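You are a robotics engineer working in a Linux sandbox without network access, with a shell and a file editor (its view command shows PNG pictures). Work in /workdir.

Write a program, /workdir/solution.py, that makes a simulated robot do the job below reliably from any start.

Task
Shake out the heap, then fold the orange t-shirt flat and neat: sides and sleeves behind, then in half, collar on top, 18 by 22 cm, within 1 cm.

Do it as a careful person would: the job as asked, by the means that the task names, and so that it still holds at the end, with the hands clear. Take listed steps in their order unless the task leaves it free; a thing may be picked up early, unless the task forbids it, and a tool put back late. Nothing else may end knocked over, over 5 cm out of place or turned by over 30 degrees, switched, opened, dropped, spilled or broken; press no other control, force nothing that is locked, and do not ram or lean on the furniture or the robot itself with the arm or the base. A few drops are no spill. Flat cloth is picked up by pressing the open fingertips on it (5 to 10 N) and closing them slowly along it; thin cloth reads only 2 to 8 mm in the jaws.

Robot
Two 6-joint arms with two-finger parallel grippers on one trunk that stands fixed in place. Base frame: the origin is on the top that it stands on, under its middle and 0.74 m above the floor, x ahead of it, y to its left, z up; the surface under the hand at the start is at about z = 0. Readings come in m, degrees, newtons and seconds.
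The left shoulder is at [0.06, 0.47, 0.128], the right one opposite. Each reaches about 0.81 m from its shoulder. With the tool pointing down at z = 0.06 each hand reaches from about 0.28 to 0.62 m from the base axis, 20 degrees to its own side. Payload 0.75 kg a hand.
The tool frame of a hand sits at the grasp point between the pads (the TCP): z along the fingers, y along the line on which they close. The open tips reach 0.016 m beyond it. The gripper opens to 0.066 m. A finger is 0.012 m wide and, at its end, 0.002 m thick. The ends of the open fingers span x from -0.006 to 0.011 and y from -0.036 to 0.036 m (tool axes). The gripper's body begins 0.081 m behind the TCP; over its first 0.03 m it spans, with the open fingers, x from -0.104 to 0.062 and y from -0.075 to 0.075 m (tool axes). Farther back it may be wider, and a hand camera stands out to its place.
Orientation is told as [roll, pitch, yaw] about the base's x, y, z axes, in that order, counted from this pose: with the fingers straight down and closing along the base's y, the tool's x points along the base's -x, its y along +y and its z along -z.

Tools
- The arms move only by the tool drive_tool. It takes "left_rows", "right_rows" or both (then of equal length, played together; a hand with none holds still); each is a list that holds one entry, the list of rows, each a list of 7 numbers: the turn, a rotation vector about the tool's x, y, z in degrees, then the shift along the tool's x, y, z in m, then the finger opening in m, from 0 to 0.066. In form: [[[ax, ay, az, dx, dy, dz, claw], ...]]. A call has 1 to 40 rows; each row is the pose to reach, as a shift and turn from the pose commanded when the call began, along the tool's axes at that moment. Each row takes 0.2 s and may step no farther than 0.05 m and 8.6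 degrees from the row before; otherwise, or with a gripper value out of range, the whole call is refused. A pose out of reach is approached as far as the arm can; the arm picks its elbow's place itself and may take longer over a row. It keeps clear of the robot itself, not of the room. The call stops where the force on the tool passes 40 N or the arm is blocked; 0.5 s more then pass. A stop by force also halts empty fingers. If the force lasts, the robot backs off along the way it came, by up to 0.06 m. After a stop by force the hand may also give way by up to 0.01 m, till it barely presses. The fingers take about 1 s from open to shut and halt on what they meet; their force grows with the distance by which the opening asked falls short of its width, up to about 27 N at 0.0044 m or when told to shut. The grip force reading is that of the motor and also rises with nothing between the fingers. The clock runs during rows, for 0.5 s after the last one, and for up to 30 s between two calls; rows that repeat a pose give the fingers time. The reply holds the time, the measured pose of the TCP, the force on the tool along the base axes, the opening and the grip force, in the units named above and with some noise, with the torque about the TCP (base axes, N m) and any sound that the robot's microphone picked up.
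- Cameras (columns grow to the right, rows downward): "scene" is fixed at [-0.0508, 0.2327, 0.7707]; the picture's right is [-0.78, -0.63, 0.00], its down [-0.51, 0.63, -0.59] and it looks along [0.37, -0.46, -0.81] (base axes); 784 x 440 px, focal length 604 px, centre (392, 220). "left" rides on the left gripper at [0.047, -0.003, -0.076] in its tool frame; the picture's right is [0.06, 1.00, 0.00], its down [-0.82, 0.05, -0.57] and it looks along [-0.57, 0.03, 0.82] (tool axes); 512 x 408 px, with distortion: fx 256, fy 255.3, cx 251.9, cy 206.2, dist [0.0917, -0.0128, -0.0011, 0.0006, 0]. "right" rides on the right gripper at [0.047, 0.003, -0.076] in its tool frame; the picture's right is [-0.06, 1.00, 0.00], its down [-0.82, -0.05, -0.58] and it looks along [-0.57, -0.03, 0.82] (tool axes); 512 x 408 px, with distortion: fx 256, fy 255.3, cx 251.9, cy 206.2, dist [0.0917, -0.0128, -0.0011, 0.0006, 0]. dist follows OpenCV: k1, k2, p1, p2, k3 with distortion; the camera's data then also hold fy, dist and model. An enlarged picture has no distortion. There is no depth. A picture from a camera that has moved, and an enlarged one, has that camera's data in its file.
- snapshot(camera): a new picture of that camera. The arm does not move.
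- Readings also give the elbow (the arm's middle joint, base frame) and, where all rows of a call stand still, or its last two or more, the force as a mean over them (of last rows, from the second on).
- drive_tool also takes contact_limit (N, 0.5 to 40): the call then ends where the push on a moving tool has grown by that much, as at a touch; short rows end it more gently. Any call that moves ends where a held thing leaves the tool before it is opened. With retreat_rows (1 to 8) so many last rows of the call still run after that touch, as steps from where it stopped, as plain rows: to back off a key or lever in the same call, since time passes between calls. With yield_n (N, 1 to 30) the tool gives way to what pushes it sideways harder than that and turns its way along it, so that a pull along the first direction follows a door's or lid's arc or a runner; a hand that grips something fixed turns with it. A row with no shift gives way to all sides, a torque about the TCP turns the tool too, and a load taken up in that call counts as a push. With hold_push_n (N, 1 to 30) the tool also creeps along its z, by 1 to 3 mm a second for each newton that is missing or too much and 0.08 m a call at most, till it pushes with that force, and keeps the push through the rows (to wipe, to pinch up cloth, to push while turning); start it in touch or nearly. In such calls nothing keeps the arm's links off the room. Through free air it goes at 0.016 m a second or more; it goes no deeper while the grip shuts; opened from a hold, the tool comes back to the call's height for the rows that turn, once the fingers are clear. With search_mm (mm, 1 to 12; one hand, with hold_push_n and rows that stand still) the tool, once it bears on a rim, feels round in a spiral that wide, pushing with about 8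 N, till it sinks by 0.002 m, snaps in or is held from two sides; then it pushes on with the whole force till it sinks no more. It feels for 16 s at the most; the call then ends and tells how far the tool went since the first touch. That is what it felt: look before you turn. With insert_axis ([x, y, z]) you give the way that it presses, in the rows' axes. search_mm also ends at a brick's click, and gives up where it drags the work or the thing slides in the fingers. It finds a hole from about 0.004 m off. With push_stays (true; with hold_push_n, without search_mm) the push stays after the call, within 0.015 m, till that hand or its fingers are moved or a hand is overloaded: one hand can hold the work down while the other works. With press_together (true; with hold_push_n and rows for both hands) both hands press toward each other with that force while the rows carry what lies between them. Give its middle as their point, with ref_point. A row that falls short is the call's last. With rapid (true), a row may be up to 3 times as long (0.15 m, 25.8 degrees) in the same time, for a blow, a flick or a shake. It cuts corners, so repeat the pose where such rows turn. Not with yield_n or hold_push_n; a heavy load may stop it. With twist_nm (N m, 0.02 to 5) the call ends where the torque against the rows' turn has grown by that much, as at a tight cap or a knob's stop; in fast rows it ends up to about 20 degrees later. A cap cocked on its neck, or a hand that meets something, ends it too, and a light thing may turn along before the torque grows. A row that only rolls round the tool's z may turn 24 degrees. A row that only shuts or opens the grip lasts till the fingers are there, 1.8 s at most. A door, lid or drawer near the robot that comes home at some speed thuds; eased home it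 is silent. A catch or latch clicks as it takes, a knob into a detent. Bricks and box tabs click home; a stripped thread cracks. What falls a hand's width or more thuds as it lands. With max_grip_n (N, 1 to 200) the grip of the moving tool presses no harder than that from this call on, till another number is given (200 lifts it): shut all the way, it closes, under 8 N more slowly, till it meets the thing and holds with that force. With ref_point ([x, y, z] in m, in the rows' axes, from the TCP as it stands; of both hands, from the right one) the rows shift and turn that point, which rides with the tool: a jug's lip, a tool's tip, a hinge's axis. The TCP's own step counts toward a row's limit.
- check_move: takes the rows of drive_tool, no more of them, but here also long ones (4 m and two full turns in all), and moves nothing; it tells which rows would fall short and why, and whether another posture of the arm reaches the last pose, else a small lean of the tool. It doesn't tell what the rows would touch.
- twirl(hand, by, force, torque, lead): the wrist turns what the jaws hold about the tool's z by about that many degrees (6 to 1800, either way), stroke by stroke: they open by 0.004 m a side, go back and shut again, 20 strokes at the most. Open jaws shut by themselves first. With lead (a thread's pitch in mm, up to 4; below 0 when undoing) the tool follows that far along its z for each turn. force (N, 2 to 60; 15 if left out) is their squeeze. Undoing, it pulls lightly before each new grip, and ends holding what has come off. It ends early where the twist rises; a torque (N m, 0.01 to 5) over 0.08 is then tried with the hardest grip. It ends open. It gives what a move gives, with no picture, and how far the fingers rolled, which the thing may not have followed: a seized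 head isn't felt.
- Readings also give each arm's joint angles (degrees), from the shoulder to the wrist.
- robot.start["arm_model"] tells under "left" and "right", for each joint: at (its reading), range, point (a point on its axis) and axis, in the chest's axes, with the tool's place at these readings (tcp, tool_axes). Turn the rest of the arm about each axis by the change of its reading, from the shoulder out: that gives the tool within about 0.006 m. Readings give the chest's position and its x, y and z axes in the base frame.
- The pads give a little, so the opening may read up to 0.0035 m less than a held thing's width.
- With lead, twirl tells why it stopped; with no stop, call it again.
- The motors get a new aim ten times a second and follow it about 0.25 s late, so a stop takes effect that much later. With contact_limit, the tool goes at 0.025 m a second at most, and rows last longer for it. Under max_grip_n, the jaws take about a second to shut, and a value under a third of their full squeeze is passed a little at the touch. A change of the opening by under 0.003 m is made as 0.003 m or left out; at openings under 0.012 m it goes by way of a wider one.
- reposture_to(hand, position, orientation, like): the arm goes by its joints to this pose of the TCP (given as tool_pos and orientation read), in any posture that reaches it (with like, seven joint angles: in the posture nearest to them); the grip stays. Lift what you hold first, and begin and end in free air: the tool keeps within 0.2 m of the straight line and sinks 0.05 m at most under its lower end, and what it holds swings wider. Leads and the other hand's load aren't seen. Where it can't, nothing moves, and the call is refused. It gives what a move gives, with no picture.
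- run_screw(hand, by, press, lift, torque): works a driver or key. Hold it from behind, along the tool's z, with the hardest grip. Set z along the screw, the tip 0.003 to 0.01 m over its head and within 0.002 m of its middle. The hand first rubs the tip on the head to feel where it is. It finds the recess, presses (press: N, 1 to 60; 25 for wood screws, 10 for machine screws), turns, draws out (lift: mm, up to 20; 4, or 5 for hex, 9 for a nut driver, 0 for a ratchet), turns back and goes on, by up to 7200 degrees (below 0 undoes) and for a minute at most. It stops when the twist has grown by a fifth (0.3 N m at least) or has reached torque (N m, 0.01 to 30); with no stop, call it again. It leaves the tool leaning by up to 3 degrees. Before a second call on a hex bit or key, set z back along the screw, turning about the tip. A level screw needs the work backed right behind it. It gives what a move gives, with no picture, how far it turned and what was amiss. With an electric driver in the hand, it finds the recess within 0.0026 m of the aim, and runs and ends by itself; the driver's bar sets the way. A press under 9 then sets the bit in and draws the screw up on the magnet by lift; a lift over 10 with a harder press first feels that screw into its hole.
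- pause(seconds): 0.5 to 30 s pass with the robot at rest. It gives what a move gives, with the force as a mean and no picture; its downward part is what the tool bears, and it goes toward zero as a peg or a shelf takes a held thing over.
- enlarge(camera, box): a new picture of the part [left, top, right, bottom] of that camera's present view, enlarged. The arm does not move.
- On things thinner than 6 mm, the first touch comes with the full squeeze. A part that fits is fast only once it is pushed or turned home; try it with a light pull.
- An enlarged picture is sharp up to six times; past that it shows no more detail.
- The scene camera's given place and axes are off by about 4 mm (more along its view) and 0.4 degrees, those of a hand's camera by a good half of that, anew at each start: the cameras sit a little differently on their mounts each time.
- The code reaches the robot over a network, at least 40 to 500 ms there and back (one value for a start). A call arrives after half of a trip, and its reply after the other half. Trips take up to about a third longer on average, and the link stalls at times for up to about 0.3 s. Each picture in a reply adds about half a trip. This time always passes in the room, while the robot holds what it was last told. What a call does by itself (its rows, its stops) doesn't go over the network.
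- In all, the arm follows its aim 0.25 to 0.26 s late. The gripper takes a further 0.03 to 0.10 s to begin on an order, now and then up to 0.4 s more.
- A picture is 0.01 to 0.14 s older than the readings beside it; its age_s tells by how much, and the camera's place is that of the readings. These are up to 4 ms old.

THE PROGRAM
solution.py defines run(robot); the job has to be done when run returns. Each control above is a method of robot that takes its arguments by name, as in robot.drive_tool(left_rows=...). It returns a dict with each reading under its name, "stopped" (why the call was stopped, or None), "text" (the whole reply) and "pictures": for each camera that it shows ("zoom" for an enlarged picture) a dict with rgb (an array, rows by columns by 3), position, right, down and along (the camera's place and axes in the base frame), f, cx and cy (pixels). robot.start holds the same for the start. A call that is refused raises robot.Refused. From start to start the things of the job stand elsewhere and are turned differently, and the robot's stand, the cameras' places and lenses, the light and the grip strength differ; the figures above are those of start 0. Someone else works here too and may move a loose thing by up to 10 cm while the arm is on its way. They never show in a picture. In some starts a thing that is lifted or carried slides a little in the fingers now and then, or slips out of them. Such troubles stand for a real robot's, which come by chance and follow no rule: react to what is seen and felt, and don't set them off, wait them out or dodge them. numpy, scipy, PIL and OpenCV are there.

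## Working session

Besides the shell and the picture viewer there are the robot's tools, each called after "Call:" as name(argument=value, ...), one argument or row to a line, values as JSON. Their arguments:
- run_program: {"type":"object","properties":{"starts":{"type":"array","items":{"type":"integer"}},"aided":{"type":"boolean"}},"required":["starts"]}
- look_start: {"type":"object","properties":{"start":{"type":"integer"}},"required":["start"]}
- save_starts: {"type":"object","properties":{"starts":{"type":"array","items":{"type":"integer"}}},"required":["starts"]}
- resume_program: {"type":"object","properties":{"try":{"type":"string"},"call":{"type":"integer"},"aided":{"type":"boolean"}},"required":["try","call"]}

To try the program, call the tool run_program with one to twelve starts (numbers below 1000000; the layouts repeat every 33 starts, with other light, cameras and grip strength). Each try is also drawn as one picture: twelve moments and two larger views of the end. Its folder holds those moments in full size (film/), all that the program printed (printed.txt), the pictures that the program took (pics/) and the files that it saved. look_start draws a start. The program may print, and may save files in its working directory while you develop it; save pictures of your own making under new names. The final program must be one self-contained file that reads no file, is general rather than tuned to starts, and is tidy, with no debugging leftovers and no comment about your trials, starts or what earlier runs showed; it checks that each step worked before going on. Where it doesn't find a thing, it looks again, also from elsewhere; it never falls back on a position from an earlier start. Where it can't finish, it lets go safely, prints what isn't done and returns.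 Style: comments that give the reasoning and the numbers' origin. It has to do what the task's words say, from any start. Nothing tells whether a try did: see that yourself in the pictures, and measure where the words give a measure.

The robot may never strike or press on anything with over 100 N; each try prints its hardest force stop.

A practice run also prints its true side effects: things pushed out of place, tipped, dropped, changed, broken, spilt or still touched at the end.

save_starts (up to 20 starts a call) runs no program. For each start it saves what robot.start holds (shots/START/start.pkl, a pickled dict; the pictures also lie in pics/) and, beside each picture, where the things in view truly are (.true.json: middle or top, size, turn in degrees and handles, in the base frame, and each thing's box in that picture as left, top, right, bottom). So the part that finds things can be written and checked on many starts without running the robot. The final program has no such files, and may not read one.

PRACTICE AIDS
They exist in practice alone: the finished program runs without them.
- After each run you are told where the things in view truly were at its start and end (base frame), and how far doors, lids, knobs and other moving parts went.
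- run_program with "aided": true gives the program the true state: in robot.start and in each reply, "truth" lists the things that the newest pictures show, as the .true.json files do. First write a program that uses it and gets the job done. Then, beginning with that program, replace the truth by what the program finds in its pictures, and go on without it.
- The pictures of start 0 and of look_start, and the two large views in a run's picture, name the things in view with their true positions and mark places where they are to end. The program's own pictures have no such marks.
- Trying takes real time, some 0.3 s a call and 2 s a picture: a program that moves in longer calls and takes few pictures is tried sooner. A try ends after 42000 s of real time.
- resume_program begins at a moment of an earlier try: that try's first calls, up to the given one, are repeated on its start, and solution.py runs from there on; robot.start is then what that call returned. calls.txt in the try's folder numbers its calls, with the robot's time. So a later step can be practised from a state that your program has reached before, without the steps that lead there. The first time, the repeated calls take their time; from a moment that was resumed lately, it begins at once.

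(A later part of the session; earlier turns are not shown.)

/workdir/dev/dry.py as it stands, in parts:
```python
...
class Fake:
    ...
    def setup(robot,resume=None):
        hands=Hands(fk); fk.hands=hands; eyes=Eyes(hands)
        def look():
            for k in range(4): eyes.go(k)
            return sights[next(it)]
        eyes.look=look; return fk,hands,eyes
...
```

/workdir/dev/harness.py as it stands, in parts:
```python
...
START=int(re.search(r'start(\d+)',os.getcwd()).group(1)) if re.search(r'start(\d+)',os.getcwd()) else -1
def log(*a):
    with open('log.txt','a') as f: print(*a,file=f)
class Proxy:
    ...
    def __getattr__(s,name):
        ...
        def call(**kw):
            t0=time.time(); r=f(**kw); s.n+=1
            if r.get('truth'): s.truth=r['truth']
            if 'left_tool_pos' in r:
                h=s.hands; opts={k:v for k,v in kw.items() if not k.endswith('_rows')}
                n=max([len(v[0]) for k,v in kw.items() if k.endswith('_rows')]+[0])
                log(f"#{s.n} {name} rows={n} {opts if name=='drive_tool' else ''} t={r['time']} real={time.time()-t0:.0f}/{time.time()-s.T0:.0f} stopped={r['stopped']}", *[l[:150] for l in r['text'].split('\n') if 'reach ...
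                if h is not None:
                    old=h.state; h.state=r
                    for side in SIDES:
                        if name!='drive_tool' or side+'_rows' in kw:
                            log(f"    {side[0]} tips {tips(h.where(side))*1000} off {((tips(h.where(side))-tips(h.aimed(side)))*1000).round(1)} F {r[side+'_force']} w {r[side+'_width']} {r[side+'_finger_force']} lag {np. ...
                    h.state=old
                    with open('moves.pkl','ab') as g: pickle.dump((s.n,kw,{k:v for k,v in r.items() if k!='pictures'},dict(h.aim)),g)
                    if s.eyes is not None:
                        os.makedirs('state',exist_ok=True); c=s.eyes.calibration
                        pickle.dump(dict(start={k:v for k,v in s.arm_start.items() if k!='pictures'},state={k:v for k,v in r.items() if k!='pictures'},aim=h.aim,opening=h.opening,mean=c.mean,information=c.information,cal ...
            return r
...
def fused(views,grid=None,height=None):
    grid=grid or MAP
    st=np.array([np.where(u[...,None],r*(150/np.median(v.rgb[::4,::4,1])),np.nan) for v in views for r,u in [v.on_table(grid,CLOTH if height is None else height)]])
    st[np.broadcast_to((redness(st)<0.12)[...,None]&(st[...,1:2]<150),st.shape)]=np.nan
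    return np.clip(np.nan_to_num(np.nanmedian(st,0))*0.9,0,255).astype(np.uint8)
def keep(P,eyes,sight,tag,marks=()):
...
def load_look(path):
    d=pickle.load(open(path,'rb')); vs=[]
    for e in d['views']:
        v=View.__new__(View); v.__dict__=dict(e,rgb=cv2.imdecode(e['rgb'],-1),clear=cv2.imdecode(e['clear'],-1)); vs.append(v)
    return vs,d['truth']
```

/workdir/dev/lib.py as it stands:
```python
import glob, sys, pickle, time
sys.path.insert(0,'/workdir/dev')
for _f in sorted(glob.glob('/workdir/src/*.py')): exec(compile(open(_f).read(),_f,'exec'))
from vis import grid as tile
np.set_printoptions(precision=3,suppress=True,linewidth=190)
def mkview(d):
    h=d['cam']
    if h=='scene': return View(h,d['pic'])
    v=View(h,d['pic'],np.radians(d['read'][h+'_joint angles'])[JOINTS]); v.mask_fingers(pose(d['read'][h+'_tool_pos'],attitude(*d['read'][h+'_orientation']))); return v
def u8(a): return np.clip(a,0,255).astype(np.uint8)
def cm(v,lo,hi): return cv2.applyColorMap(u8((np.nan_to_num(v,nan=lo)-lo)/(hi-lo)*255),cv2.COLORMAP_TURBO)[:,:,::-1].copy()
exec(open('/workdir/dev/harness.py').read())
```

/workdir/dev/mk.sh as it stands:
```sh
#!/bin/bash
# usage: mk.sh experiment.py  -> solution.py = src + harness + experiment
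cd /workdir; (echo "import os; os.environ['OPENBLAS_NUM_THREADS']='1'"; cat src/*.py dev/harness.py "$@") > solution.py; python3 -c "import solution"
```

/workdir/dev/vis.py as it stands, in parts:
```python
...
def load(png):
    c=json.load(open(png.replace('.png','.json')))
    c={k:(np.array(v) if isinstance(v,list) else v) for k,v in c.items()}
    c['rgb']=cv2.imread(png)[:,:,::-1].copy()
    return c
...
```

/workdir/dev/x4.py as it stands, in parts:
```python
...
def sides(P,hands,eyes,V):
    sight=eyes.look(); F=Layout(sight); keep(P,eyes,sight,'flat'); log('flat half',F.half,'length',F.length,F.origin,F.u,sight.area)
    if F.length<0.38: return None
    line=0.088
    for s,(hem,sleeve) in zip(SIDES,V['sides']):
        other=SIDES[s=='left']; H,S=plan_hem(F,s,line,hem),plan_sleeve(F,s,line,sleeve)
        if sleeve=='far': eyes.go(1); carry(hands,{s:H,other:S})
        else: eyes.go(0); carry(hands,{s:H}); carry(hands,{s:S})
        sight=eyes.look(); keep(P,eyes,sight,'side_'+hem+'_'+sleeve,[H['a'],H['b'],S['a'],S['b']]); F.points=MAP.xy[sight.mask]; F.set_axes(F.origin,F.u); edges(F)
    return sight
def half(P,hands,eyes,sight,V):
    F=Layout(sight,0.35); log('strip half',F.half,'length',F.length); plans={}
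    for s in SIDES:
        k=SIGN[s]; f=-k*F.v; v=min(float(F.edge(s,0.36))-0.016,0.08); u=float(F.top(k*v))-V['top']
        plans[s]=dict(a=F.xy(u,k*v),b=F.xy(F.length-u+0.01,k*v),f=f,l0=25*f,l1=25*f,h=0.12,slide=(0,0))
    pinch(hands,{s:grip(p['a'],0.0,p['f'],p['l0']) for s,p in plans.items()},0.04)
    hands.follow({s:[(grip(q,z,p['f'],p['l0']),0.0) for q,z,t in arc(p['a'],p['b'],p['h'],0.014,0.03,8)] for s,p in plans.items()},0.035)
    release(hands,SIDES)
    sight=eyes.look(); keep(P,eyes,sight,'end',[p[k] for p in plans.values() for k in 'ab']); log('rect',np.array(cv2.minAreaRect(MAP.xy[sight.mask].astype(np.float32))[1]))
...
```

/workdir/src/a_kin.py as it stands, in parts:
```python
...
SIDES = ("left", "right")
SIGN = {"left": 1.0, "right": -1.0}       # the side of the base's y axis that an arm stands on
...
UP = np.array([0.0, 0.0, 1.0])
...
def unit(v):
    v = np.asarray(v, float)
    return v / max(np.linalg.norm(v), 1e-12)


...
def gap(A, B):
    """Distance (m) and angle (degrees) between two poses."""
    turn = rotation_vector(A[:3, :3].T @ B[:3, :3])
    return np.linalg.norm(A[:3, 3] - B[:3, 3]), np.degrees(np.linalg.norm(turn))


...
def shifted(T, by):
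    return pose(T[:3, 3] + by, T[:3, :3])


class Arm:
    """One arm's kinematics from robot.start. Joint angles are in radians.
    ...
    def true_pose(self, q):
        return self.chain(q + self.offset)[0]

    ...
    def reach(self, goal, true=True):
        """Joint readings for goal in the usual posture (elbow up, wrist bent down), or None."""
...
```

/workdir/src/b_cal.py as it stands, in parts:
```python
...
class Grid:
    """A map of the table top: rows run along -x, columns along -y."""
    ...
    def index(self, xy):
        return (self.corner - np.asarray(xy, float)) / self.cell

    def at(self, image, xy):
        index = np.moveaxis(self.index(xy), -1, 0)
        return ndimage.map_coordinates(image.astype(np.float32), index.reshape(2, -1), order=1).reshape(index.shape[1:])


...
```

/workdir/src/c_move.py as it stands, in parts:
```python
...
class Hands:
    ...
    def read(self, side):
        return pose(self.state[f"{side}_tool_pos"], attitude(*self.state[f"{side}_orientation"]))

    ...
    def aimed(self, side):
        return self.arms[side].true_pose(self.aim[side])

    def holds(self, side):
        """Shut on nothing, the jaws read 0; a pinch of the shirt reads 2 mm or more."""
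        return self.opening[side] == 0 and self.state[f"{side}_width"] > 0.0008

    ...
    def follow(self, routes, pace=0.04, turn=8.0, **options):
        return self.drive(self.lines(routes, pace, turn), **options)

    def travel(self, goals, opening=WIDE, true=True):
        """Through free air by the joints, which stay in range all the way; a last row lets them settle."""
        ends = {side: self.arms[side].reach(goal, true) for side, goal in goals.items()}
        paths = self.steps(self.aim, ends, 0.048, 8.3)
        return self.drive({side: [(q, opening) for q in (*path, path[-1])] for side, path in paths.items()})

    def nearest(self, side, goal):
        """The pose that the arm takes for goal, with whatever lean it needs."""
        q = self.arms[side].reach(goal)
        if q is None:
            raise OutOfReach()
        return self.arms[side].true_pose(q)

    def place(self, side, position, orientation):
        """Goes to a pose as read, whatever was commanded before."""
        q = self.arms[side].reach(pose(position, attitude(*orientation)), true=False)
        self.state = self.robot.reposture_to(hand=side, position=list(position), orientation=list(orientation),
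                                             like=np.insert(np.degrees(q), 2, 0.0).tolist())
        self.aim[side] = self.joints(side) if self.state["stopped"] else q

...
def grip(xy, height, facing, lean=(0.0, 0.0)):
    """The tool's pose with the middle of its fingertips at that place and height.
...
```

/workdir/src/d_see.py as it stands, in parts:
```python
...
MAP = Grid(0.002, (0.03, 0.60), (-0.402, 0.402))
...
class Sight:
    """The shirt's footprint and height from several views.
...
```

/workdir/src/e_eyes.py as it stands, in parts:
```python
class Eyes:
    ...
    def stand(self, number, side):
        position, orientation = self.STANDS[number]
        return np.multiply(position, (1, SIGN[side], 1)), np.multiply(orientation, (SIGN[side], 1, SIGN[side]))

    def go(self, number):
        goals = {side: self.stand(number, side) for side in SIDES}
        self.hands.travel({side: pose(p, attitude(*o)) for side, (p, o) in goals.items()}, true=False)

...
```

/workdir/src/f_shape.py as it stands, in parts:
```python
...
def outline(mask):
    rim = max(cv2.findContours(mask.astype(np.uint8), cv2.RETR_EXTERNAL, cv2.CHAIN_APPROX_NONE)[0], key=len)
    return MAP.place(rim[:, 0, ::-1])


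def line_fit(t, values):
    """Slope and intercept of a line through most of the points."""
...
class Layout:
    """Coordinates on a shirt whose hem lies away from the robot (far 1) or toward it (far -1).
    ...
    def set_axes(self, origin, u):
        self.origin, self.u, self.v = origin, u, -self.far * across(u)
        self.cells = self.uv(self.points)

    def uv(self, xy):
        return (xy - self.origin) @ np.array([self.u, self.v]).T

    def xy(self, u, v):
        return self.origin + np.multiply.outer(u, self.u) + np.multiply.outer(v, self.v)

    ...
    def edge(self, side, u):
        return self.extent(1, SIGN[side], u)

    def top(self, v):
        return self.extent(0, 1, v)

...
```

View /tmp/m.png

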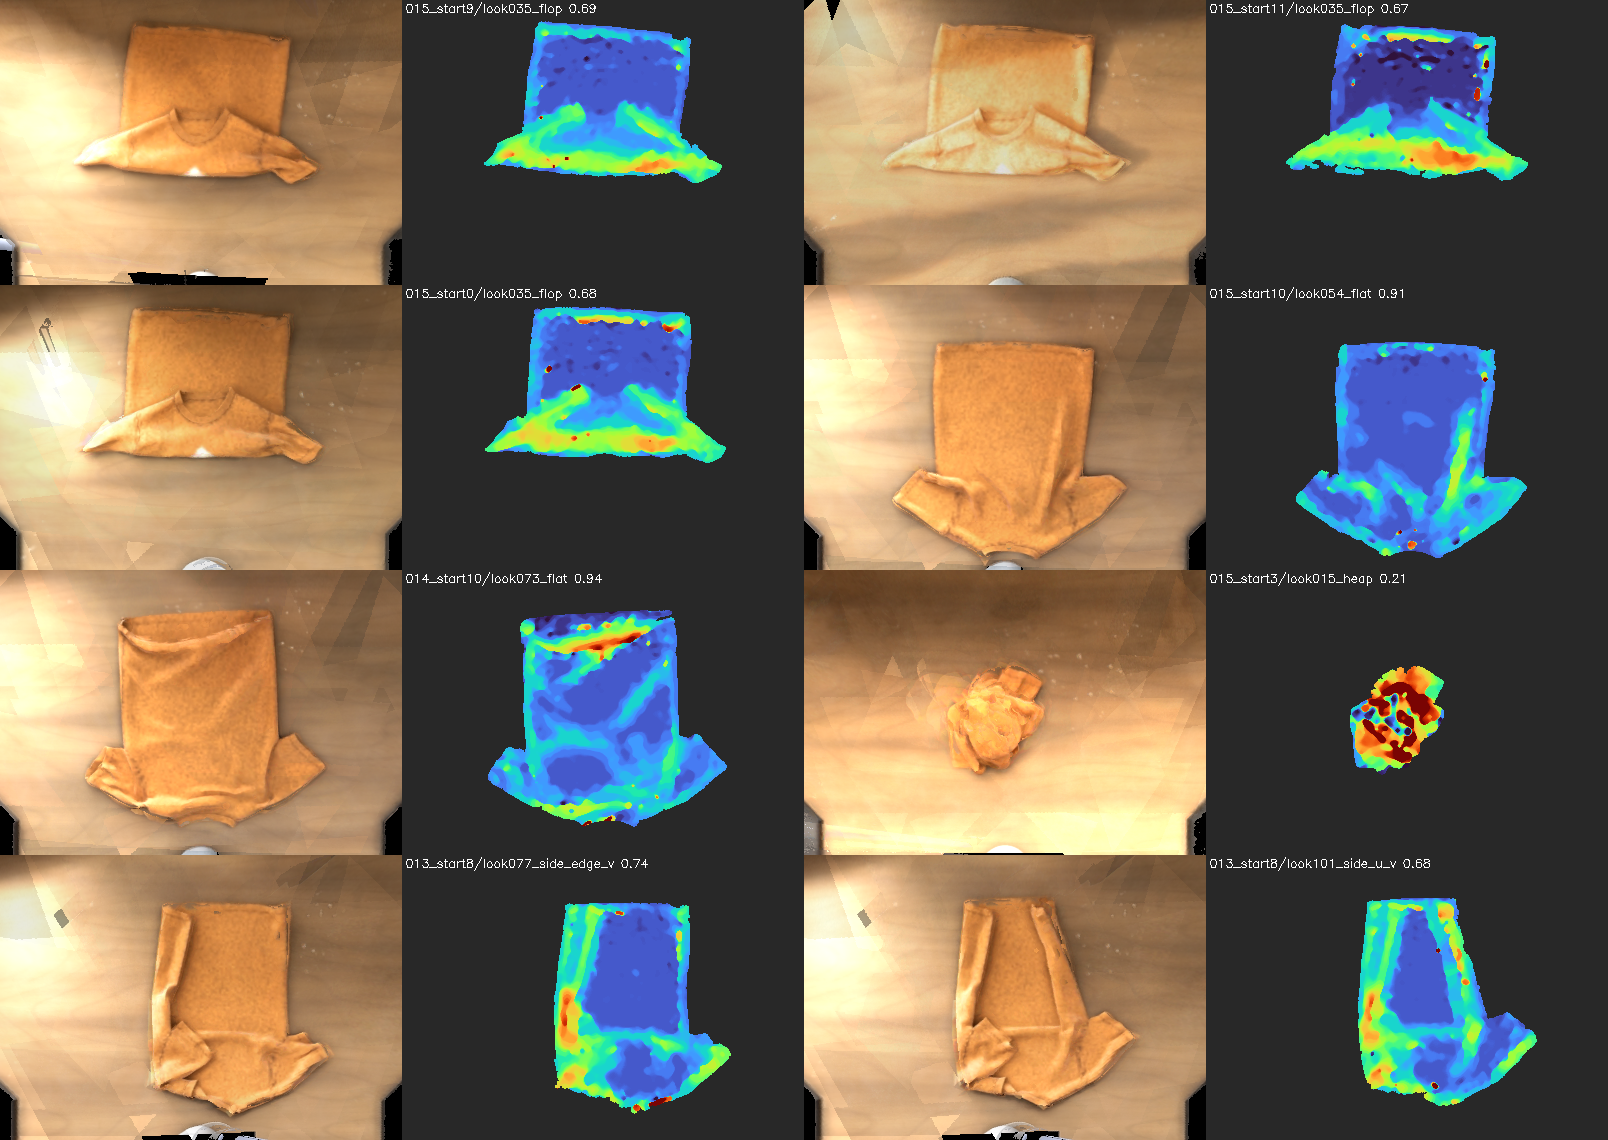

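```bash
cd /workdir; cat >> src/f_shape.py <<'E'

    def height(self, u, v):
        return MAP.at(self.sight.height, self.xy(*np.broadcast_arrays(u, v)))

    def renewed(self, sight, side, edge, length):
        """The same coordinates in a later sight, by the hem and by one side, which lay at that v."""
        new = copy.copy(self)
        new.sight, new.points = sight, MAP.xy[sight.mask]
        new.set_axes(self.origin, self.u)
        us = np.arange(0.04, length, 0.004)
        for _ in range(3):
            slope, start = line_fit(us, SIGN[side] * new.edge(side, us))
            hem = np.median(new.hem(start - SIGN[side] * np.linspace(0.02, 0.15, 14)))
            new.set_axes(new.xy(hem, start - SIGN[side] * edge), unit(new.u + slope * new.v))
        new.length = new.cells[:, 0].max()
        return new

    def seam(self, side, v):
        """The u at which the turned-down shoulder begins at that distance from the middle, or None.

        Its seam stands as a roll about 0.01 m above the body, from the neck to the sleeve.
        """
        us, vs = np.arange(0.06, self.length - 0.03, 0.002), np.arange(0.075, 0.125, 0.004)
        heights = self.height(us[None], SIGN[side] * vs[:, None])
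        raised = np.clip(heights - np.median(heights[:, :25]), 0, 0.01)
        steps = ndimage.correlate1d(raised, np.repeat([-0.1, 0.1], 10), axis=1, mode="nearest")
        steps -= 2 * np.cumsum(raised, 1) / 100
        if np.median(steps.max(1)) < 0.003:
            return None
        return np.polyval(line_fit(vs, us[steps.argmax(1)]), v)
E
sed -i '1s/^/import copy\n\n/' src/a_kin.py
cat > dev/x6.py <<'E'

def heap_ends(sight):
    o=outline(sight.mask); d=np.linalg.norm(o[:,None]-o[None],axis=2); i,j=np.unravel_index(d.argmax(),d.shape)
    if o[i,1]<o[j,1]: i,j=j,i
    axis=unit(o[i]-o[j]); cells=MAP.xy[sight.mask]; out={}
    for side,k,s in(('left',i,1),('right',j,-1)):
        part=cells[((o[k]-cells)@axis*s<0.03)&(np.linalg.norm(cells-o[k],axis=1)<0.05)]
        out[side]=(part.mean(0),-s*axis)
    return out
def pinch(hands,goals,opening,above=0.10,slide={}):
    goals={s:hands.nearest(s,T) for s,T in goals.items()}
    low={s:shifted(T,UP*0.008*abs(T[2,0])) for s,T in goals.items()}
    hands.travel({s:shifted(T,UP*above) for s,T in goals.items()},opening)
    hands.follow({s:[(shifted(T,UP*0.02),opening),(T,opening)] for s,T in low.items()},0.025)
    hands.follow({s:[(shifted(T,k*np.r_[slide.get(s,(0,0)),0]),opening*(1-k)) for k in (0.2,0.4,0.6,0.8,1,1,1)] for s,T in low.items()},max_grip_n=25)
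    for _ in range(4):
        if all(hands.state[s+'_width']<0.001 or hands.state[s+'_finger_force']>6 for s in goals): break
        hands.follow(route(*[here(hands,sides=list(goals))]*2))
    log('PINCH',{s:hands.state[s+'_width'] for s in goals})
    return all(hands.holds(s) for s in goals)
def both(x,half,z,lean,fwd=0,w=0.0,y=0.0):
    return {s:(grip((x,y+SIGN[s]*half),z,(0,-SIGN[s]),(fwd,-SIGN[s]*lean)),w) for s in SIDES}
def route(*pts): return {s:[p[s] for p in pts] for s in pts[0]}
def here(hands,by=(0,0,0),w=None,sides=SIDES): return {s:(shifted(hands.aimed(s),by),hands.opening[s] if w is None else w) for s in sides}
def arc(a,b,height,z0,z1,n=6):
    t=np.linspace(0,np.pi,n+1)[1:]
    return [(a+(b-a)*(1-np.cos(k))/2,z0+(z1-z0)*k/np.pi+height*np.sin(k),k/np.pi) for k in t]
def release(hands,sides,w=0.035):
    log('HELD',{s:hands.state[s+'_width'] for s in sides})
    hands.follow(route(here(hands,w=w,sides=sides),here(hands,(0,0,0.09),w,sides)),0.03)
def stage1(P,hands,eyes):
    for s in SIDES: hands.place(s,*eyes.stand(0,s))
    sight=eyes.look(); ends=heap_ends(sight); keep(P,eyes,sight,'heap',[e[0] for e in ends.values()])
    pinch(hands,{s:grip(p,-0.001,f,15*f) for s,(p,f) in ends.items()},0.045,0.13)
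    hands.follow(route(here(hands,(0,0,0.10)),both(0.30,0.17,0.30,30),both(0.32,0.23,0.45,50)),0.045)
    hands.follow(route(*[both(x,0.23,z,50) for x,z in [(0.38,0.41),(0.28,0.46)]*2+[(0.34,0.44)]]),0.125,25,rapid=True)
    hands.follow(route(both(0.55,0.235,0.36,35,20),both(0.54,0.235,0.29,30,10),both(0.46,0.235,0.19,20),both(0.28,0.235,0.025,15)),0.035)
    release(hands,SIDES,0.045)
def unflop(P,hands,eyes,V):
    z,tilt,sl=V['flap']; v=0.085; w=0.048
    for attempt in range(3):
        sight=eyes.look(); F=Layout(sight); seam={s:F.seam(s,v) for s in SIDES}; log('flop',F.origin,F.u,F.half,F.length,seam)
        pts={s:F.xy(seam[s]+0.016,SIGN[s]*v) for s in SIDES}; f={s:-SIGN[s]*F.v for s in SIDES}
        keep(P,eyes,sight,'flop',pts.values()); eyes.go(0)
        if pinch(hands,{s:grip(pts[s],z-0.003*attempt,f[s],20*f[s]-tilt*F.u) for s in SIDES},w,slide={s:sl*F.u for s in SIDES}): break
        release(hands,SIDES)
    goal=lambda s,u: F.xy(u,SIGN[s]*(v+V['out']))
    hands.follow({s:[(grip(p,z,f[s],20*f[s]),0.0) for p,z,t in arc(pts[s]+sl*F.u,goal(s,0.395),0.08,0.012,0.035)]+[(grip(goal(s,0.395+V['drag']),0.015,f[s],20*f[s]),0.0)] for s in SIDES},0.025)
    release(hands,SIDES)
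def cuff(F,s):
    k=SIGN[s]; c=F.cells[F.cells[:,0]>0.18]*[1,k]; reach=c@[0.25,1.0]; return c[reach>reach.max()-0.004].mean(0)
def plan_hem(F,s,line):
    k=SIGN[s]; inward=-k*F.v; e=float(F.edge(s,0.03)); u=float(F.hem(k*(e-0.02)))+0.018; v=e-0.005
    return dict(a=F.xy(u,k*v),b=F.xy(u,k*(2*line-e+0.026)),f=-F.u,l0=-15*F.u,l1=-15*F.u,h=0.8*(v-line),slide=inward*0.012)
def plan_sleeve(F,s,line,kind,flat):
    k=SIGN[s]; inward=-k*F.v; tip=cuff(F,s)
    if kind=='far': d,f,l0,l1,use,sl=(0.002,-0.018),-inward,-15*inward,-25*inward,0.018,-0.008*F.u
    if kind=='u': d,f,l0,l1,use,sl=(0.002,-0.018),inward,20*inward,-20*inward,0.018,-0.008*F.u
    if kind=='v': d,f,l0,l1,use,sl=(-0.012,-0.012),-F.u,0*inward,-25*inward,0.02,0.01*inward
    u,v=tip+d
    return dict(a=F.xy(u,k*v),b=F.xy(flat[0]-0.008,k*(2*line-flat[1]+use)),f=f,l0=l0,l1=l1,h=0.7*(v-line),slide=sl)
def carry(hands,plans):
    log('PLAN',plans)
    for dz in (0,-0.003):
        if pinch(hands,{s:grip(p['a'],-0.001+dz,p['f'],p['l0']) for s,p in plans.items()},0.036,0.07,{s:p['slide'] for s,p in plans.items()}): break
        release(hands,list(plans),0.036)
    hands.follow({s:[(grip(q,z,p['f'],p['l0']+t*(p['l1']-p['l0'])),0.0) for q,z,t in arc(p['a']+p['slide'],p['b'],p['h'],0.014,0.022,8)] for s,p in plans.items()},0.025)
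    release(hands,list(plans),0.03)
def edges(F): 
    us=np.arange(0.02,0.40,0.04); log('EDGES',*[(F.edge(s,us)*1000).round().astype(int) for s in SIDES],F.origin,F.u)
def sides(P,hands,eyes,V):
    sight=eyes.look(); F=Layout(sight); keep(P,eyes,sight,'flat'); log('flat half',F.half,'length',F.length,F.origin,F.u,sight.area,[cuff(F,s) for s in SIDES]); edges(F)
    if F.length<0.39 or F.half<0.145 or sight.area<0.115: return None
    line=0.086; kind=V['sleeve']
    for s in SIDES:
        other=SIDES[s=='left']; flat=cuff(F,s); H=plan_hem(F,s,line); ref=(other,F.half,0.2) if s=='left' else (other,line,0.36)
        if kind=='far': S=plan_sleeve(F,s,line,kind,flat); eyes.go(1); carry(hands,{s:H,other:S})
        else:
            eyes.go(0); carry(hands,{s:H}); sight=eyes.look(); F=F.renewed(sight,*ref); S=plan_sleeve(F,s,line,kind,flat); keep(P,eyes,sight,'hem_'+s,[H['a'],H['b'],S['a'],S['b']]); edges(F); log('cuff',flat,cuff(F,s))
            eyes.go(0); carry(hands,{s:S})
        sight=eyes.look(); keep(P,eyes,sight,'side_'+s,[H['a'],H['b'],S['a'],S['b']]); F=F.renewed(sight,*ref); edges(F)
        if s=='left': F=F.renewed(sight,s,line,0.36); edges(F)
    return sight
def half(P,hands,eyes,sight,V):
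    F=Layout(sight,0.35); log('strip half',F.half,'length',F.length); plans={}
    for s in SIDES:
        k=SIGN[s]; f=-k*F.v; v=min(float(F.edge(s,0.37))-0.016,0.08); u=float(F.top(k*v))-0.01
        plans[s]=dict(a=F.xy(u,k*v),b=F.xy(F.length-u+V['end'],k*v),f=f,l0=28*f,h=V['H'])
    eyes.go(0)
    pinch(hands,{s:grip(p['a'],-0.001,p['f'],p['l0']) for s,p in plans.items()},0.044,slide={s:-0.008*F.u for s in SIDES})
    hands.follow({s:[(grip(q,z,p['f'],p['l0']),0.0) for q,z,t in arc(p['a'],p['b'],p['h'],0.014,0.03,8)] for s,p in plans.items()},0.035)
    release(hands,SIDES)
    sight=eyes.look(); keep(P,eyes,sight,'end',[p[k] for p in plans.values() for k in 'ab']); log('rect',np.array(cv2.minAreaRect(MAP.xy[sight.mask].astype(np.float32))[1]))
def run(robot):
    P,hands,eyes=setup(robot); n=START%12
    V=dict(flap=[(0.006,8,0.02),(0.006,8,0.0),(0.008,4,0.0),(0.007,12,0.02),(0.008,8,-0.012),(0.010,0,0.0)][n%6],out=(0.0,0.005)[n//6],drag=0.015,sleeve=('far','u','v')[(n+n//6)%3],end=(0.0,-0.015)[n%2],H=(0.12,0.16)[n//2%2])
    log(V)
    stage1(P,hands,eyes); unflop(P,hands,eyes,V); sight=sides(P,hands,eyes,V)
    if sight: half(P,hands,eyes,sight,V)
E
python3 - <<'E'
import sys; sys.path.insert(0,'/workdir/dev')
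from lib import *
exec(open('/workdir/dev/x6.py').read())
ims=[]
for s in range(12):
    vs,t=load_look(f'runs/015_start{s}/look035_flop.pkl'); S=Sight(vs); F=Layout(S); g=Grid(0.001,(0.28,0.42),(-0.2,0.2)); im=fused(vs,g,0.012)
    r=[F.seam(k,0.085) for k in SIDES]; print(s,np.array(r,float),round(F.length,3),round(F.half,3),np.median(F.height(np.arange(0.05,0.12,0.004)[None],np.arange(-0.1,0.1,0.01)[:,None])).round(4))
    for k,u in zip(SIDES,r):
        for d in (-0.008,0.04): cv2.circle(im,tuple(g.index(F.xy(u+d,SIGN[k]*0.085)).round().astype(int)[::-1].tolist()),2,(0,0,255),-1)
    ims.append(im)
tile(ims,4)
E
```

```text
0 [0.177 0.154] 0.308 0.159 0.004
1 [0.177 0.152] 0.306 0.158 0.004
2 [0.184 0.151] 0.304 0.158 0.004
3 [0.183 0.155] 0.321 0.157 0.004
4 [0.182 0.158] 0.301 0.158 0.004
5 [0.182 0.16 ] 0.309 0.158 0.004
6 [0.181 0.163] 0.307 0.159 0.004
7 [0.169 0.15 ] 0.297 0.158 0.004
8 [0.185 0.168] 0.306 0.158 0.004
9 [0.177 0.151] 0.312 0.158 0.004
10 [0.186 0.16 ] 0.309 0.159 0.004
11 [0.179 0.161] 0.314 0.158 0.002
```

View /tmp/m.png

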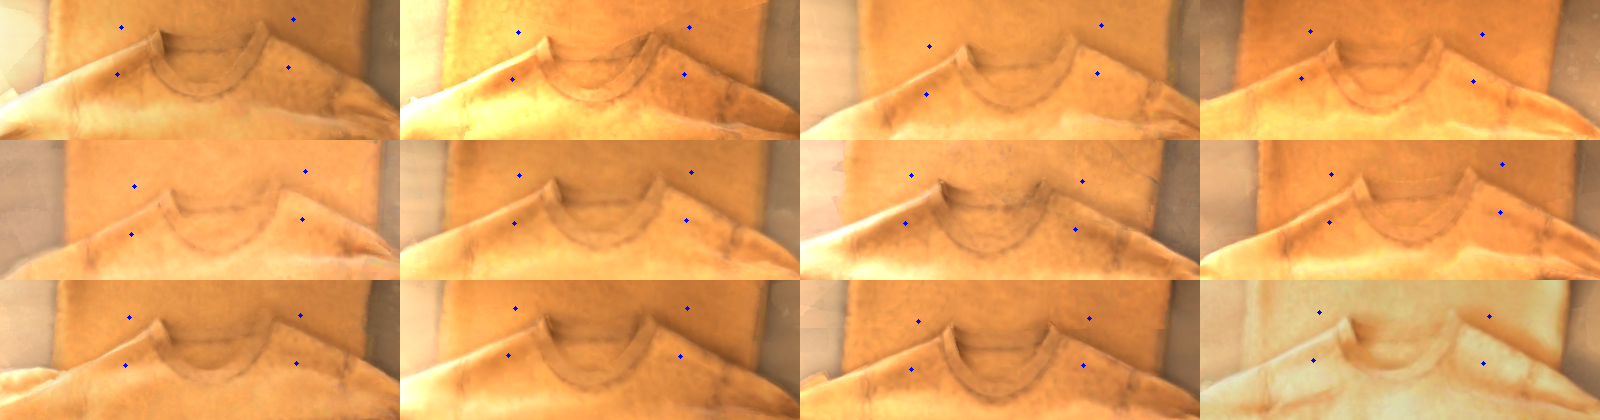

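```bash
cd /workdir; python3 - <<'E'
s=open('src/f_shape.py').read()
i=s.index('    def seam(')
s=s[:i]+'''    def shoulder(self, side):
        """Where the neck ends on that side of a turned-down collar, as (u, v), and the seam's slope.

        The seam stands as a roll 0.03 m wide and 0.01 m above the body. None if there is no roll.
        """
        us, vs = np.arange(0.06, self.length - 0.03, 0.002), np.arange(0.08, 0.125, 0.004)
        heights = self.height(us[None], SIGN[side] * vs[:, None])
        body = np.median(heights[:, :25])
        raised = np.clip(heights - body, 0, 0.01)
        # The first step up on the way from the hem counts, so cloth already passed is a penalty.
        steps = ndimage.correlate1d(raised, np.repeat([-0.1, 0.1], 10), axis=1, mode="nearest")
        steps -= np.cumsum(raised, 1) / 50
        if np.median(steps.max(1)) < 0.003:
            return None
        seam = line_fit(vs, us[steps.argmax(1)])
        vs = np.arange(0.0, 0.11, 0.002)
        crest = self.height(np.polyval(seam, vs) + np.c_[0.015:0.03:4j], SIGN[side] * vs).mean(0) - body
        v = vs[np.argmin(np.cumsum(np.clip(crest, 0, 0.01) - 0.006))]
        return np.array([np.polyval(seam, v), SIGN[side] * v]), seam[0]
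'''
open('src/f_shape.py','w').write(s)
E
python3 - <<'E'
import sys; sys.path.insert(0,'/workdir/dev')
from lib import *
ims=[]
for s in range(12):
    vs,t=load_look(f'runs/015_start{s}/look035_flop.pkl'); S=Sight(vs); F=Layout(S); g=Grid(0.001,(0.28,0.42),(-0.2,0.2)); im=fused(vs,g,0.012)
    r=[F.shoulder(k) for k in SIDES]; vv=np.linspace(-0.12,0.12,25); a,b=line_fit(vv,F.top(vv)); print(s,r[0][0],r[1][0],np.round([r[0][1],r[1][1]],2),'mid',(r[0][0]+r[1][0])/2,'true',F.uv(np.array(t[0]['neck'][:2])),round(a,3),round(b,3))
    for k,(p,sl) in zip(SIDES,r):
        cv2.circle(im,tuple(g.index(F.xy(*p)).round().astype(int)[::-1].tolist()),2,(255,0,0),-1)
        for d in (0.0,0.048): cv2.circle(im,tuple(g.index(F.xy(p[0]+0.035*sl+d,p[1]+SIGN[k]*0.035)).round().astype(int)[::-1].tolist()),2,(0,0,255),-1)
    ims.append(im)
tile(ims,4)
E
```

```text
0 [0.145 0.036] [ 0.125 -0.044] [0.65 0.65] mid [ 0.135 -0.004] true [0.17  0.002] 0.09 0.296
1 [0.15 0.04] [ 0.13 -0.05] [0.62 0.59] mid [ 0.14  -0.005] true [0.173 0.002] 0.084 0.295
2 [0.145 0.038] [ 0.134 -0.056] [0.81 0.51] mid [ 0.139 -0.009] true [ 0.177 -0.008] 0.111 0.293
3 [0.152 0.044] [ 0.13  -0.052] [0.77 0.7 ] mid [ 0.141 -0.004] true [0.176 0.004] 0.121 0.301
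4 [0.147 0.042] [ 0.142 -0.05 ] [0.81 0.4 ] mid [ 0.145 -0.004] true [ 0.17  -0.005] 0.111 0.292
5 [0.149 0.04 ] [ 0.142 -0.036] [0.75 0.34] mid [0.146 0.002] true [ 0.174 -0.002] 0.075 0.297
6 [0.146 0.042] [ 0.16  -0.042] [0.74 0.06] mid [0.153 0.   ] true [0.178 0.002] 0.048 0.299
7 [0.169 0.036] [ 0.125 -0.04 ] [0.08 0.55] mid [ 0.147 -0.002] true [0.161 0.002] 0.075 0.289
8 [0.153 0.04 ] [ 0.16  -0.066] [0.72 0.37] mid [ 0.157 -0.013] true [ 0.185 -0.002] 0.165 0.29
9 [0.148 0.038] [ 0.123 -0.038] [0.62 0.54] mid [0.136 0.   ] true [ 0.178 -0.002] 0.113 0.297
10 [0.151 0.038] [ 0.135 -0.036] [0.73 0.46] mid [0.143 0.001] true [ 0.173 -0.   ] 0.068 0.298
11 [0.143 0.042] [ 0.141 -0.036] [0.85 0.4 ] mid [0.142 0.003] true [0.165 0.006] 0.108 0.295
```

View /tmp/m.png

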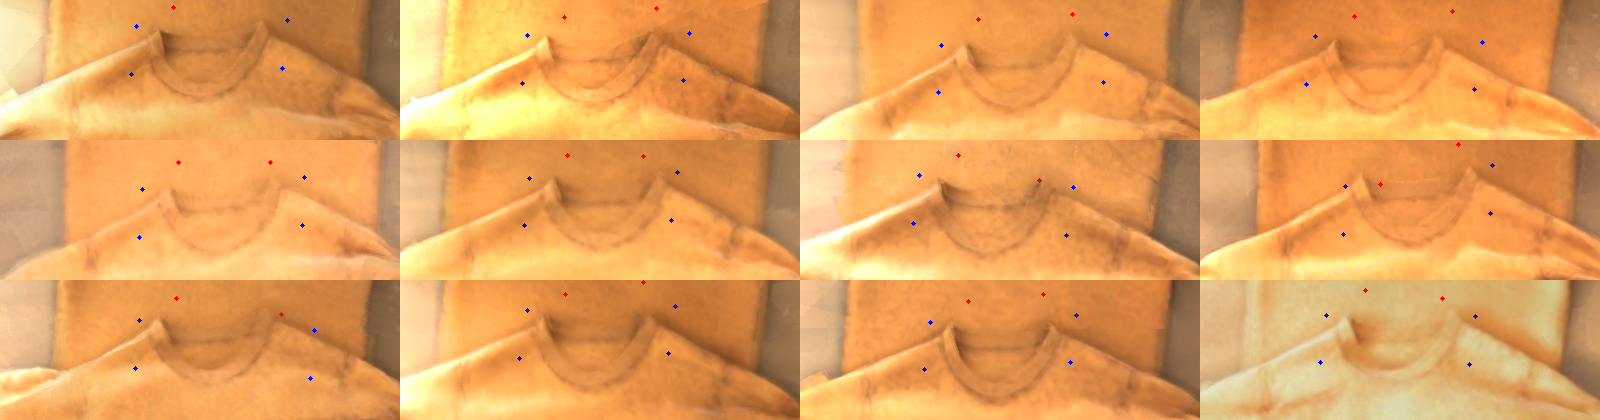

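```bash
cd /workdir; python3 - <<'E'
s=open('src/f_shape.py').read()
i=s.index('    def shoulder(')
s=s[:i]+'''    def seam(self, side, v):
        """The u at which a turned-down shoulder begins at that distance from the middle, or None.

        Its seam stands as a roll 0.03 m wide and 0.01 m above the body, and slopes by about 0.55.
        """
        us, vs = np.arange(0.06, self.length - 0.03, 0.002), v + np.linspace(-0.012, 0.024, 10)
        heights = self.height(us[None], SIGN[side] * vs[:, None])
        raised = np.clip(heights - np.median(heights[:, :25]), 0, 0.01)
        # The first step up on the way from the hem counts, so raised cloth already passed is a penalty.
        steps = ndimage.correlate1d(raised, np.repeat([-0.1, 0.1], 10), axis=1, mode="nearest")
        steps -= np.cumsum(raised, 1) / 50
        if np.median(steps.max(1)) < 0.003:
            return None
        return np.median(us[steps.argmax(1)] - 0.55 * (vs - v))
'''
open('src/f_shape.py','w').write(s)
E
sed -i 's/seam\[s\]+0.016/seam[s]+0.023/' dev/x6.py; dev/mk.sh dev/x6.py; F=runs/015_start10/look054_flat.pkl; python3 dev/dry.py dev/x6.py runs/015_start10/look015_heap.pkl runs/015_start10/look035_flop.pkl $F $F $F $F $F $F $F 2>&1 | tail -40
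```

```text
  File "/workdir/src/c_move.py", line 69, in steps
    raise OutOfReach()
lib.OutOfReach

6 ok 712 1.9
7   File "/workdir/dev/dry.py", line 36, in <module>
    try: run(fk); print(START,'ok',fk.rows,round(time.time()-t0,1))
         ~~~^^^^
  File "<string>", line 98, in run
  File "<string>", line 80, in sides
  File "<string>", line 67, in carry
  File "/workdir/src/c_move.py", line 78, in follow
    return self.drive(self.lines(routes, pace, turn), **options)
                      ~~~~~~~~~~^^^^^^^^^^^^^^^^^^^^
  File "/workdir/src/c_move.py", line 61, in lines
    for side, steps in self.steps(q, ends, 1.15 * pace, turn + 0.3).items():
                       ~~~~~~~~~~^^^^^^^^^^^^^^^^^^^^^^^^^^^^^^^^^^
  File "/workdir/src/c_move.py", line 69, in steps
    raise OutOfReach()
lib.OutOfReach

8 ok 549 2.3
9 ok 711 2.9
10   File "/workdir/dev/dry.py", line 36, in <module>
    try: run(fk); print(START,'ok',fk.rows,round(time.time()-t0,1))
         ~~~^^^^
  File "<string>", line 98, in run
  File "<string>", line 80, in sides
  File "<string>", line 67, in carry
  File "/workdir/src/c_move.py", line 78, in follow
    return self.drive(self.lines(routes, pace, turn), **options)
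                      ~~~~~~~~~~^^^^^^^^^^^^^^^^^^^^
  File "/workdir/src/c_move.py", line 61, in lines
    for side, steps in self.steps(q, ends, 1.15 * pace, turn + 0.3).items():
                       ~~~~~~~~~~^^^^^^^^^^^^^^^^^^^^^^^^^^^^^^^^^^
  File "/workdir/src/c_move.py", line 69, in steps
    raise OutOfReach()
lib.OutOfReach

11 ok 552 2.5
```

```bash
cd /workdir; python3 - <<'E'
import sys; sys.path.insert(0,'/workdir/dev')
from lib import *
exec(open('/workdir/dev/x6.py').read())
st=pickle.load(open('/workdir/runs/012_start5/state/33.pkl','rb')); arms={s:Arm(st['start'],s) for s in SIDES}
print(np.degrees(arms['left'].low),np.degrees(arms['left'].high))
vs,t=load_look('runs/015_start10/look054_flat.pkl'); F=Layout(Sight(vs)); print(F.origin,F.u,F.length,[cuff(F,s) for s in SIDES])
for s in SIDES:
    o=SIDES[s=='left']
    for hand,p in ((s,plan_hem(F,s,0.086)),(o,plan_sleeve(F,s,0.086,'far',cuff(F,s)))):
        for q,z,t in [(p['a'],0,0)]+arc(p['a']+p['slide'],p['b'],p['h'],0.014,0.022,4):
            T=grip(q,z,p['f'],p['l0']+t*(p['l1']-p['l0'])); j=arms[hand].reach(T)
            print(s,hand,q,round(z,3),None if j is None else (np.degrees(j).round(),round(gap(T,arms[hand].true_pose(j))[1])))
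E
```

```text
[-172. -101.   28. -172. -102. -172.] [172.  67. 175. 172. 123. 172.]
[ 0.485 -0.021] [-0.997  0.074] 0.42919676393192485 [array([0.331, 0.217]), array([0.275, 0.236])]
left left [0.464 0.132] 0 (array([ 44.,  34.,  84., -12.,  52.,  46.]), 0)
left left [0.462 0.106] 0.052 (array([ 46.,  33.,  74., -11.,  62.,  46.]), 0)
left left [0.459 0.072] 0.07 (array([ 49.,  37.,  64., -11.,  69.,  48.]), 0)
left left [0.457 0.038] 0.056 (array([ 51.,  44.,  54., -11.,  72.,  50.]), 0)
left left [0.456 0.024] 0.022 (array([ 52.,  48.,  53., -12.,  70.,  51.]), 0)
left right [0.168 0.203] 0 (array([80., 64., 28.,  2., 65., -6.]), 9)
left right [0.174 0.169] 0.072 (array([79., 56., 28.,  2., 77., -7.]), 1)
left right [0.169 0.089] 0.097 (array([78., 30., 71.,  3., 59., -9.]), 0)
left right [0.163 0.009] 0.076 (array([ 76.,  15., 100.,   5.,  43., -13.]), 0)
left right [ 0.161 -0.024] 0.022 (array([ 75.,  14., 114.,  10.,  27., -18.]), 0)
right right [ 0.451 -0.17 ] 0 (array([ 42.,  29.,  92., -14.,  49.,  55.]), 0)
right right [ 0.453 -0.144] 0.053 (array([ 44.,  28.,  83., -13.,  60.,  54.]), 0)
right right [ 0.456 -0.109] 0.07 (array([ 47.,  32.,  73., -13.,  67.,  55.]), 0)
right right [ 0.458 -0.075] 0.057 (array([ 49.,  38.,  63., -13.,  70.,  57.]), 0)
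right right [ 0.46 -0.06] 0.022 (array([ 50.,  43.,  62., -13.,  67.,  59.]), 0)
right left [ 0.193 -0.218] 0 (array([ 76.,  65.,  28.,  10.,  59., -21.]), 15)
right left [ 0.204 -0.18 ] 0.081 (array([ 75.,  56.,  28.,   8.,  73., -20.]), 7)
right left [ 0.212 -0.087] 0.11 (array([ 72.,  32.,  65.,   8.,  65., -25.]), 0)
right left [0.22  0.006] 0.085 (array([ 67.,  16.,  97.,  14.,  48., -35.]), 0)
right left [0.223 0.045] 0.022 (array([ 63.,  16., 112.,  24.,  33., -49.]), 0)
```

Call:
run_program(
  starts=[0,1,2,3,4,5,6,7,8,9,10,11],
  aided=true,
)

```text
start 0: the program ran to its end; ended at 88 s after 59 calls; force stops 0; side effects: none; picture: runs/016_start0/film.png
truly, at the start (base frame, m): orange t-shirt middle [0.208, -0.078, 0.032], its own corners (two of the hem, then the upper outer ends) [[0.128, -0.077, 0.001], [0.201, -0.074, 0.001], [0.249, -0.18, 0.001], [0.159, 0.003, 0.001]], the middle of its top edge [0.29, -0.107, 0.005], 21% lying open
truly, at the end (base frame, m): orange t-shirt middle [0.34, 0.021, 0.006], its own corners (two of the hem, then the upper outer ends) [[0.56, 0.134, 0.007], [0.509, -0.179, 0.002], [0.31, -0.17, 0.009], [0.26, 0.229, 0.003]], the middle of its top edge [0.282, 0.08, 0.013], 75% lying open

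start 1: the program ran to its end; ended at 275 s after 149 calls; force stops 0; side effects: none; picture: runs/016_start1/film.png
truly, at the start (base frame, m): orange t-shirt middle [0.302, 0.021, 0.032], its own corners (two of the hem, then the upper outer ends) [[0.228, -0.007, 0.001], [0.295, 0.022, 0.001], [0.379, -0.059, 0.001], [0.227, 0.078, 0.001]], the middle of its top edge [0.389, 0.024, 0.005], 21% lying open
truly, at the end (base frame, m): orange t-shirt middle [0.441, -0.009, 0.015], its own corners (two of the hem, then the upper outer ends) [[0.506, 0.019, 0.008], [0.51, -0.068, 0.008], [0.442, 0.01, 0.007], [0.448, -0.026, 0.014]], the middle of its top edge [0.539, -0.029, 0.002], 27% lying open

start 2: the program ran to its end; ended at 277 s after 149 calls; force stops 0; side effects: none; picture: runs/016_start2/film.png
truly, at the start (base frame, m): orange t-shirt middle [0.203, 0.095, 0.032], its own corners (two of the hem, then the upper outer ends) [[0.125, 0.08, 0.001], [0.196, 0.097, 0.001], [0.265, 0.003, 0.001], [0.138, 0.164, 0.001]], the middle of its top edge [0.289, 0.083, 0.005], 20% lying open
truly, at the end (base frame, m): orange t-shirt middle [0.435, -0.011, 0.015], its own corners (two of the hem, then the upper outer ends) [[0.504, 0.005, 0.008], [0.503, -0.031, 0.011], [0.404, -0.036, 0.021], [0.476, -0.039, 0.025]], the middle of its top edge [0.549, -0.022, 0.002], 27% lying open

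start 3: the program ran to its end; ended at 151 s after 91 calls; force stops 0; side effects: none; picture: runs/016_start3/film.png
truly, at the start (base frame, m): orange t-shirt middle [0.303, 0.026, 0.032], its own corners (two of the hem, then the upper outer ends) [[0.227, 0.002, 0.001], [0.295, 0.027, 0.001], [0.375, -0.058, 0.001], [0.23, 0.087, 0.001]], the middle of its top edge [0.389, 0.024, 0.005], 21% lying open
truly, at the end (base frame, m): orange t-shirt middle [0.328, -0.019, 0.006], its own corners (two of the hem, then the upper outer ends) [[0.51, 0.14, 0.002], [0.518, -0.177, 0.003], [0.285, -0.243, 0.003], [0.228, 0.199, 0.013]], the middle of its top edge [0.349, -0.016, 0.006], 67% lying open

start 4: the program ran to its end; ended at 360 s after 186 calls; force stops 0; side effects: none; picture: runs/016_start4/film.png
truly, at the start (base frame, m): orange t-shirt middle [0.304, -0.003, 0.032], its own corners (two of the hem, then the upper outer ends) [[0.225, -0.01, 0.001], [0.297, 0.001, 0.001], [0.356, -0.1, 0.001], [0.247, 0.073, 0.001]], the middle of its top edge [0.388, -0.023, 0.005], 21% lying open
truly, at the end (base frame, m): orange t-shirt middle [0.411, -0.003, 0.016], its own corners (two of the hem, then the upper outer ends) [[0.491, 0.018, 0.009], [0.496, -0.024, 0.009], [0.371, 0.029, 0.012], [0.422, -0.026, 0.021]], the middle of its top edge [0.498, -0.023, 0.011], 25% lying open

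start 5: the program ran to its end; ended at 94 s after 54 calls; force stops 0; side effects: none; picture: runs/016_start5/film.png
truly, at the start (base frame, m): orange t-shirt middle [0.22, 0.104, 0.032], its own corners (two of the hem, then the upper outer ends) [[0.144, 0.127, 0.001], [0.215, 0.109, 0.001], [0.232, -0.006, 0.001], [0.195, 0.195, 0.001]], the middle of its top edge [0.291, 0.054, 0.005], 20% lying open
truly, at the end (base frame, m): orange t-shirt middle [0.221, 0.008, 0.009], its own corners (two of the hem, then the upper outer ends) [[0.271, 0.188, 0.009], [0.427, -0.006, 0.009], [0.221, -0.227, 0.011], [0.145, 0.206, 0.011]], the middle of its top edge [0.092, -0.02, 0.002], 68% lying open

start 6: the program ran to its end; ended at 275 s after 162 calls; force stops 0; side effects: none; picture: runs/016_start6/film.png
truly, at the start (base frame, m): orange t-shirt middle [0.315, -0.018, 0.032], its own corners (two of the hem, then the upper outer ends) [[0.236, -0.023, 0.001], [0.308, -0.014, 0.001], [0.365, -0.116, 0.001], [0.259, 0.059, 0.001]], the middle of its top edge [0.399, -0.04, 0.005], 20% lying open
truly, at the end (base frame, m): orange t-shirt middle [0.416, -0.007, 0.016], its own corners (two of the hem, then the upper outer ends) [[0.5, 0.038, 0.009], [0.491, -0.01, 0.012], [0.421, 0.065, 0.021], [0.438, -0.019, 0.013]], the middle of its top edge [0.471, -0.078, 0.025], 24% lying open

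start 7: the program ran to its end; ended at 236 s after 149 calls; force stops 0; side effects: none; picture: runs/016_start7/film.png
truly, at the start (base frame, m): orange t-shirt middle [0.313, 0.021, 0.032], its own corners (two of the hem, then the upper outer ends) [[0.236, 0.004, 0.001], [0.306, 0.023, 0.001], [0.378, -0.069, 0.001], [0.247, 0.088, 0.001]], the middle of its top edge [0.4, 0.011, 0.005], 20% lying open
truly, at the end (base frame, m): orange t-shirt middle [0.425, -0.018, 0.015], its own corners (two of the hem, then the upper outer ends) [[0.48, -0.018, 0.009], [0.492, -0.063, 0.008], [0.413, -0.09, 0.019], [0.457, 0.04, 0.013]], the middle of its top edge [0.538, -0.049, 0.002], 28% lying open

start 8: the program ran to its end; ended at 235 s after 119 calls; force stops 0; side effects: none; picture: runs/016_start8/film.png
truly, at the start (base frame, m): orange t-shirt middle [0.336, 0.028, 0.032], its own corners (two of the hem, then the upper outer ends) [[0.257, 0.04, 0.001], [0.33, 0.033, 0.001], [0.365, -0.078, 0.001], [0.297, 0.115, 0.001]], the middle of its top edge [0.413, -0.01, 0.005], 21% lying open
truly, at the end (base frame, m): orange t-shirt middle [0.404, -0.045, 0.018], its own corners (two of the hem, then the upper outer ends) [[0.499, -0.031, 0.015], [0.492, -0.077, 0.01], [0.366, -0.058, 0.019], [0.405, -0.037, 0.014]], the middle of its top edge [0.504, -0.045, 0.017], 23% lying open

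start 9: the program ran to its end; ended at 178 s after 91 calls; force stops 0; side effects: none; picture: runs/016_start9/film.png
truly, at the start (base frame, m): orange t-shirt middle [0.279, 0.018, 0.032], its own corners (two of the hem, then the upper outer ends) [[0.2, 0.021, 0.001], [0.273, 0.022, 0.001], [0.318, -0.085, 0.001], [0.232, 0.1, 0.001]], the middle of its top edge [0.36, -0.013, 0.005], 21% lying open
truly, at the end (base frame, m): orange t-shirt middle [0.324, 0.0, 0.006], its own corners (two of the hem, then the upper outer ends) [[0.526, 0.134, 0.002], [0.494, -0.177, 0.005], [0.24, -0.225, 0.01], [0.265, 0.231, 0.006]], the middle of its top edge [0.345, -0.002, 0.007], 69% lying open

start 10: the program ran to its end; ended at 276 s after 169 calls; force stops 0; side effects: none; picture: runs/016_start10/film.png
truly, at the start (base frame, m): orange t-shirt middle [0.337, 0.076, 0.032], its own corners (two of the hem, then the upper outer ends) [[0.263, 0.046, 0.001], [0.329, 0.077, 0.001], [0.415, -0.002, 0.001], [0.26, 0.131, 0.001]], the middle of its top edge [0.424, 0.081, 0.005], 21% lying open
truly, at the end (base frame, m): orange t-shirt middle [0.442, -0.017, 0.015], its own corners (two of the hem, then the upper outer ends) [[0.504, 0.019, 0.008], [0.5, -0.132, 0.004], [0.461, -0.111, 0.009], [0.498, 0.021, 0.013]], the middle of its top edge [0.54, -0.03, 0.009], 29% lying open

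start 11: the program ran to its end; ended at 184 s after 111 calls; force stops 0; side effects: none; picture: runs/016_start11/film.png
truly, at the start (base frame, m): orange t-shirt middle [0.293, -0.008, 0.032], its own corners (two of the hem, then the upper outer ends) [[0.215, -0.023, 0.001], [0.286, -0.006, 0.001], [0.354, -0.101, 0.001], [0.229, 0.061, 0.001]], the middle of its top edge [0.379, -0.021, 0.005], 21% lying open
truly, at the end (base frame, m): orange t-shirt middle [0.44, -0.019, 0.017], its own corners (two of the hem, then the upper outer ends) [[0.504, -0.003, 0.008], [0.513, -0.041, 0.008], [0.426, -0.058, 0.014], [0.472, -0.015, 0.02]], the middle of its top edge [0.538, -0.048, 0.008], 23% lying open
```

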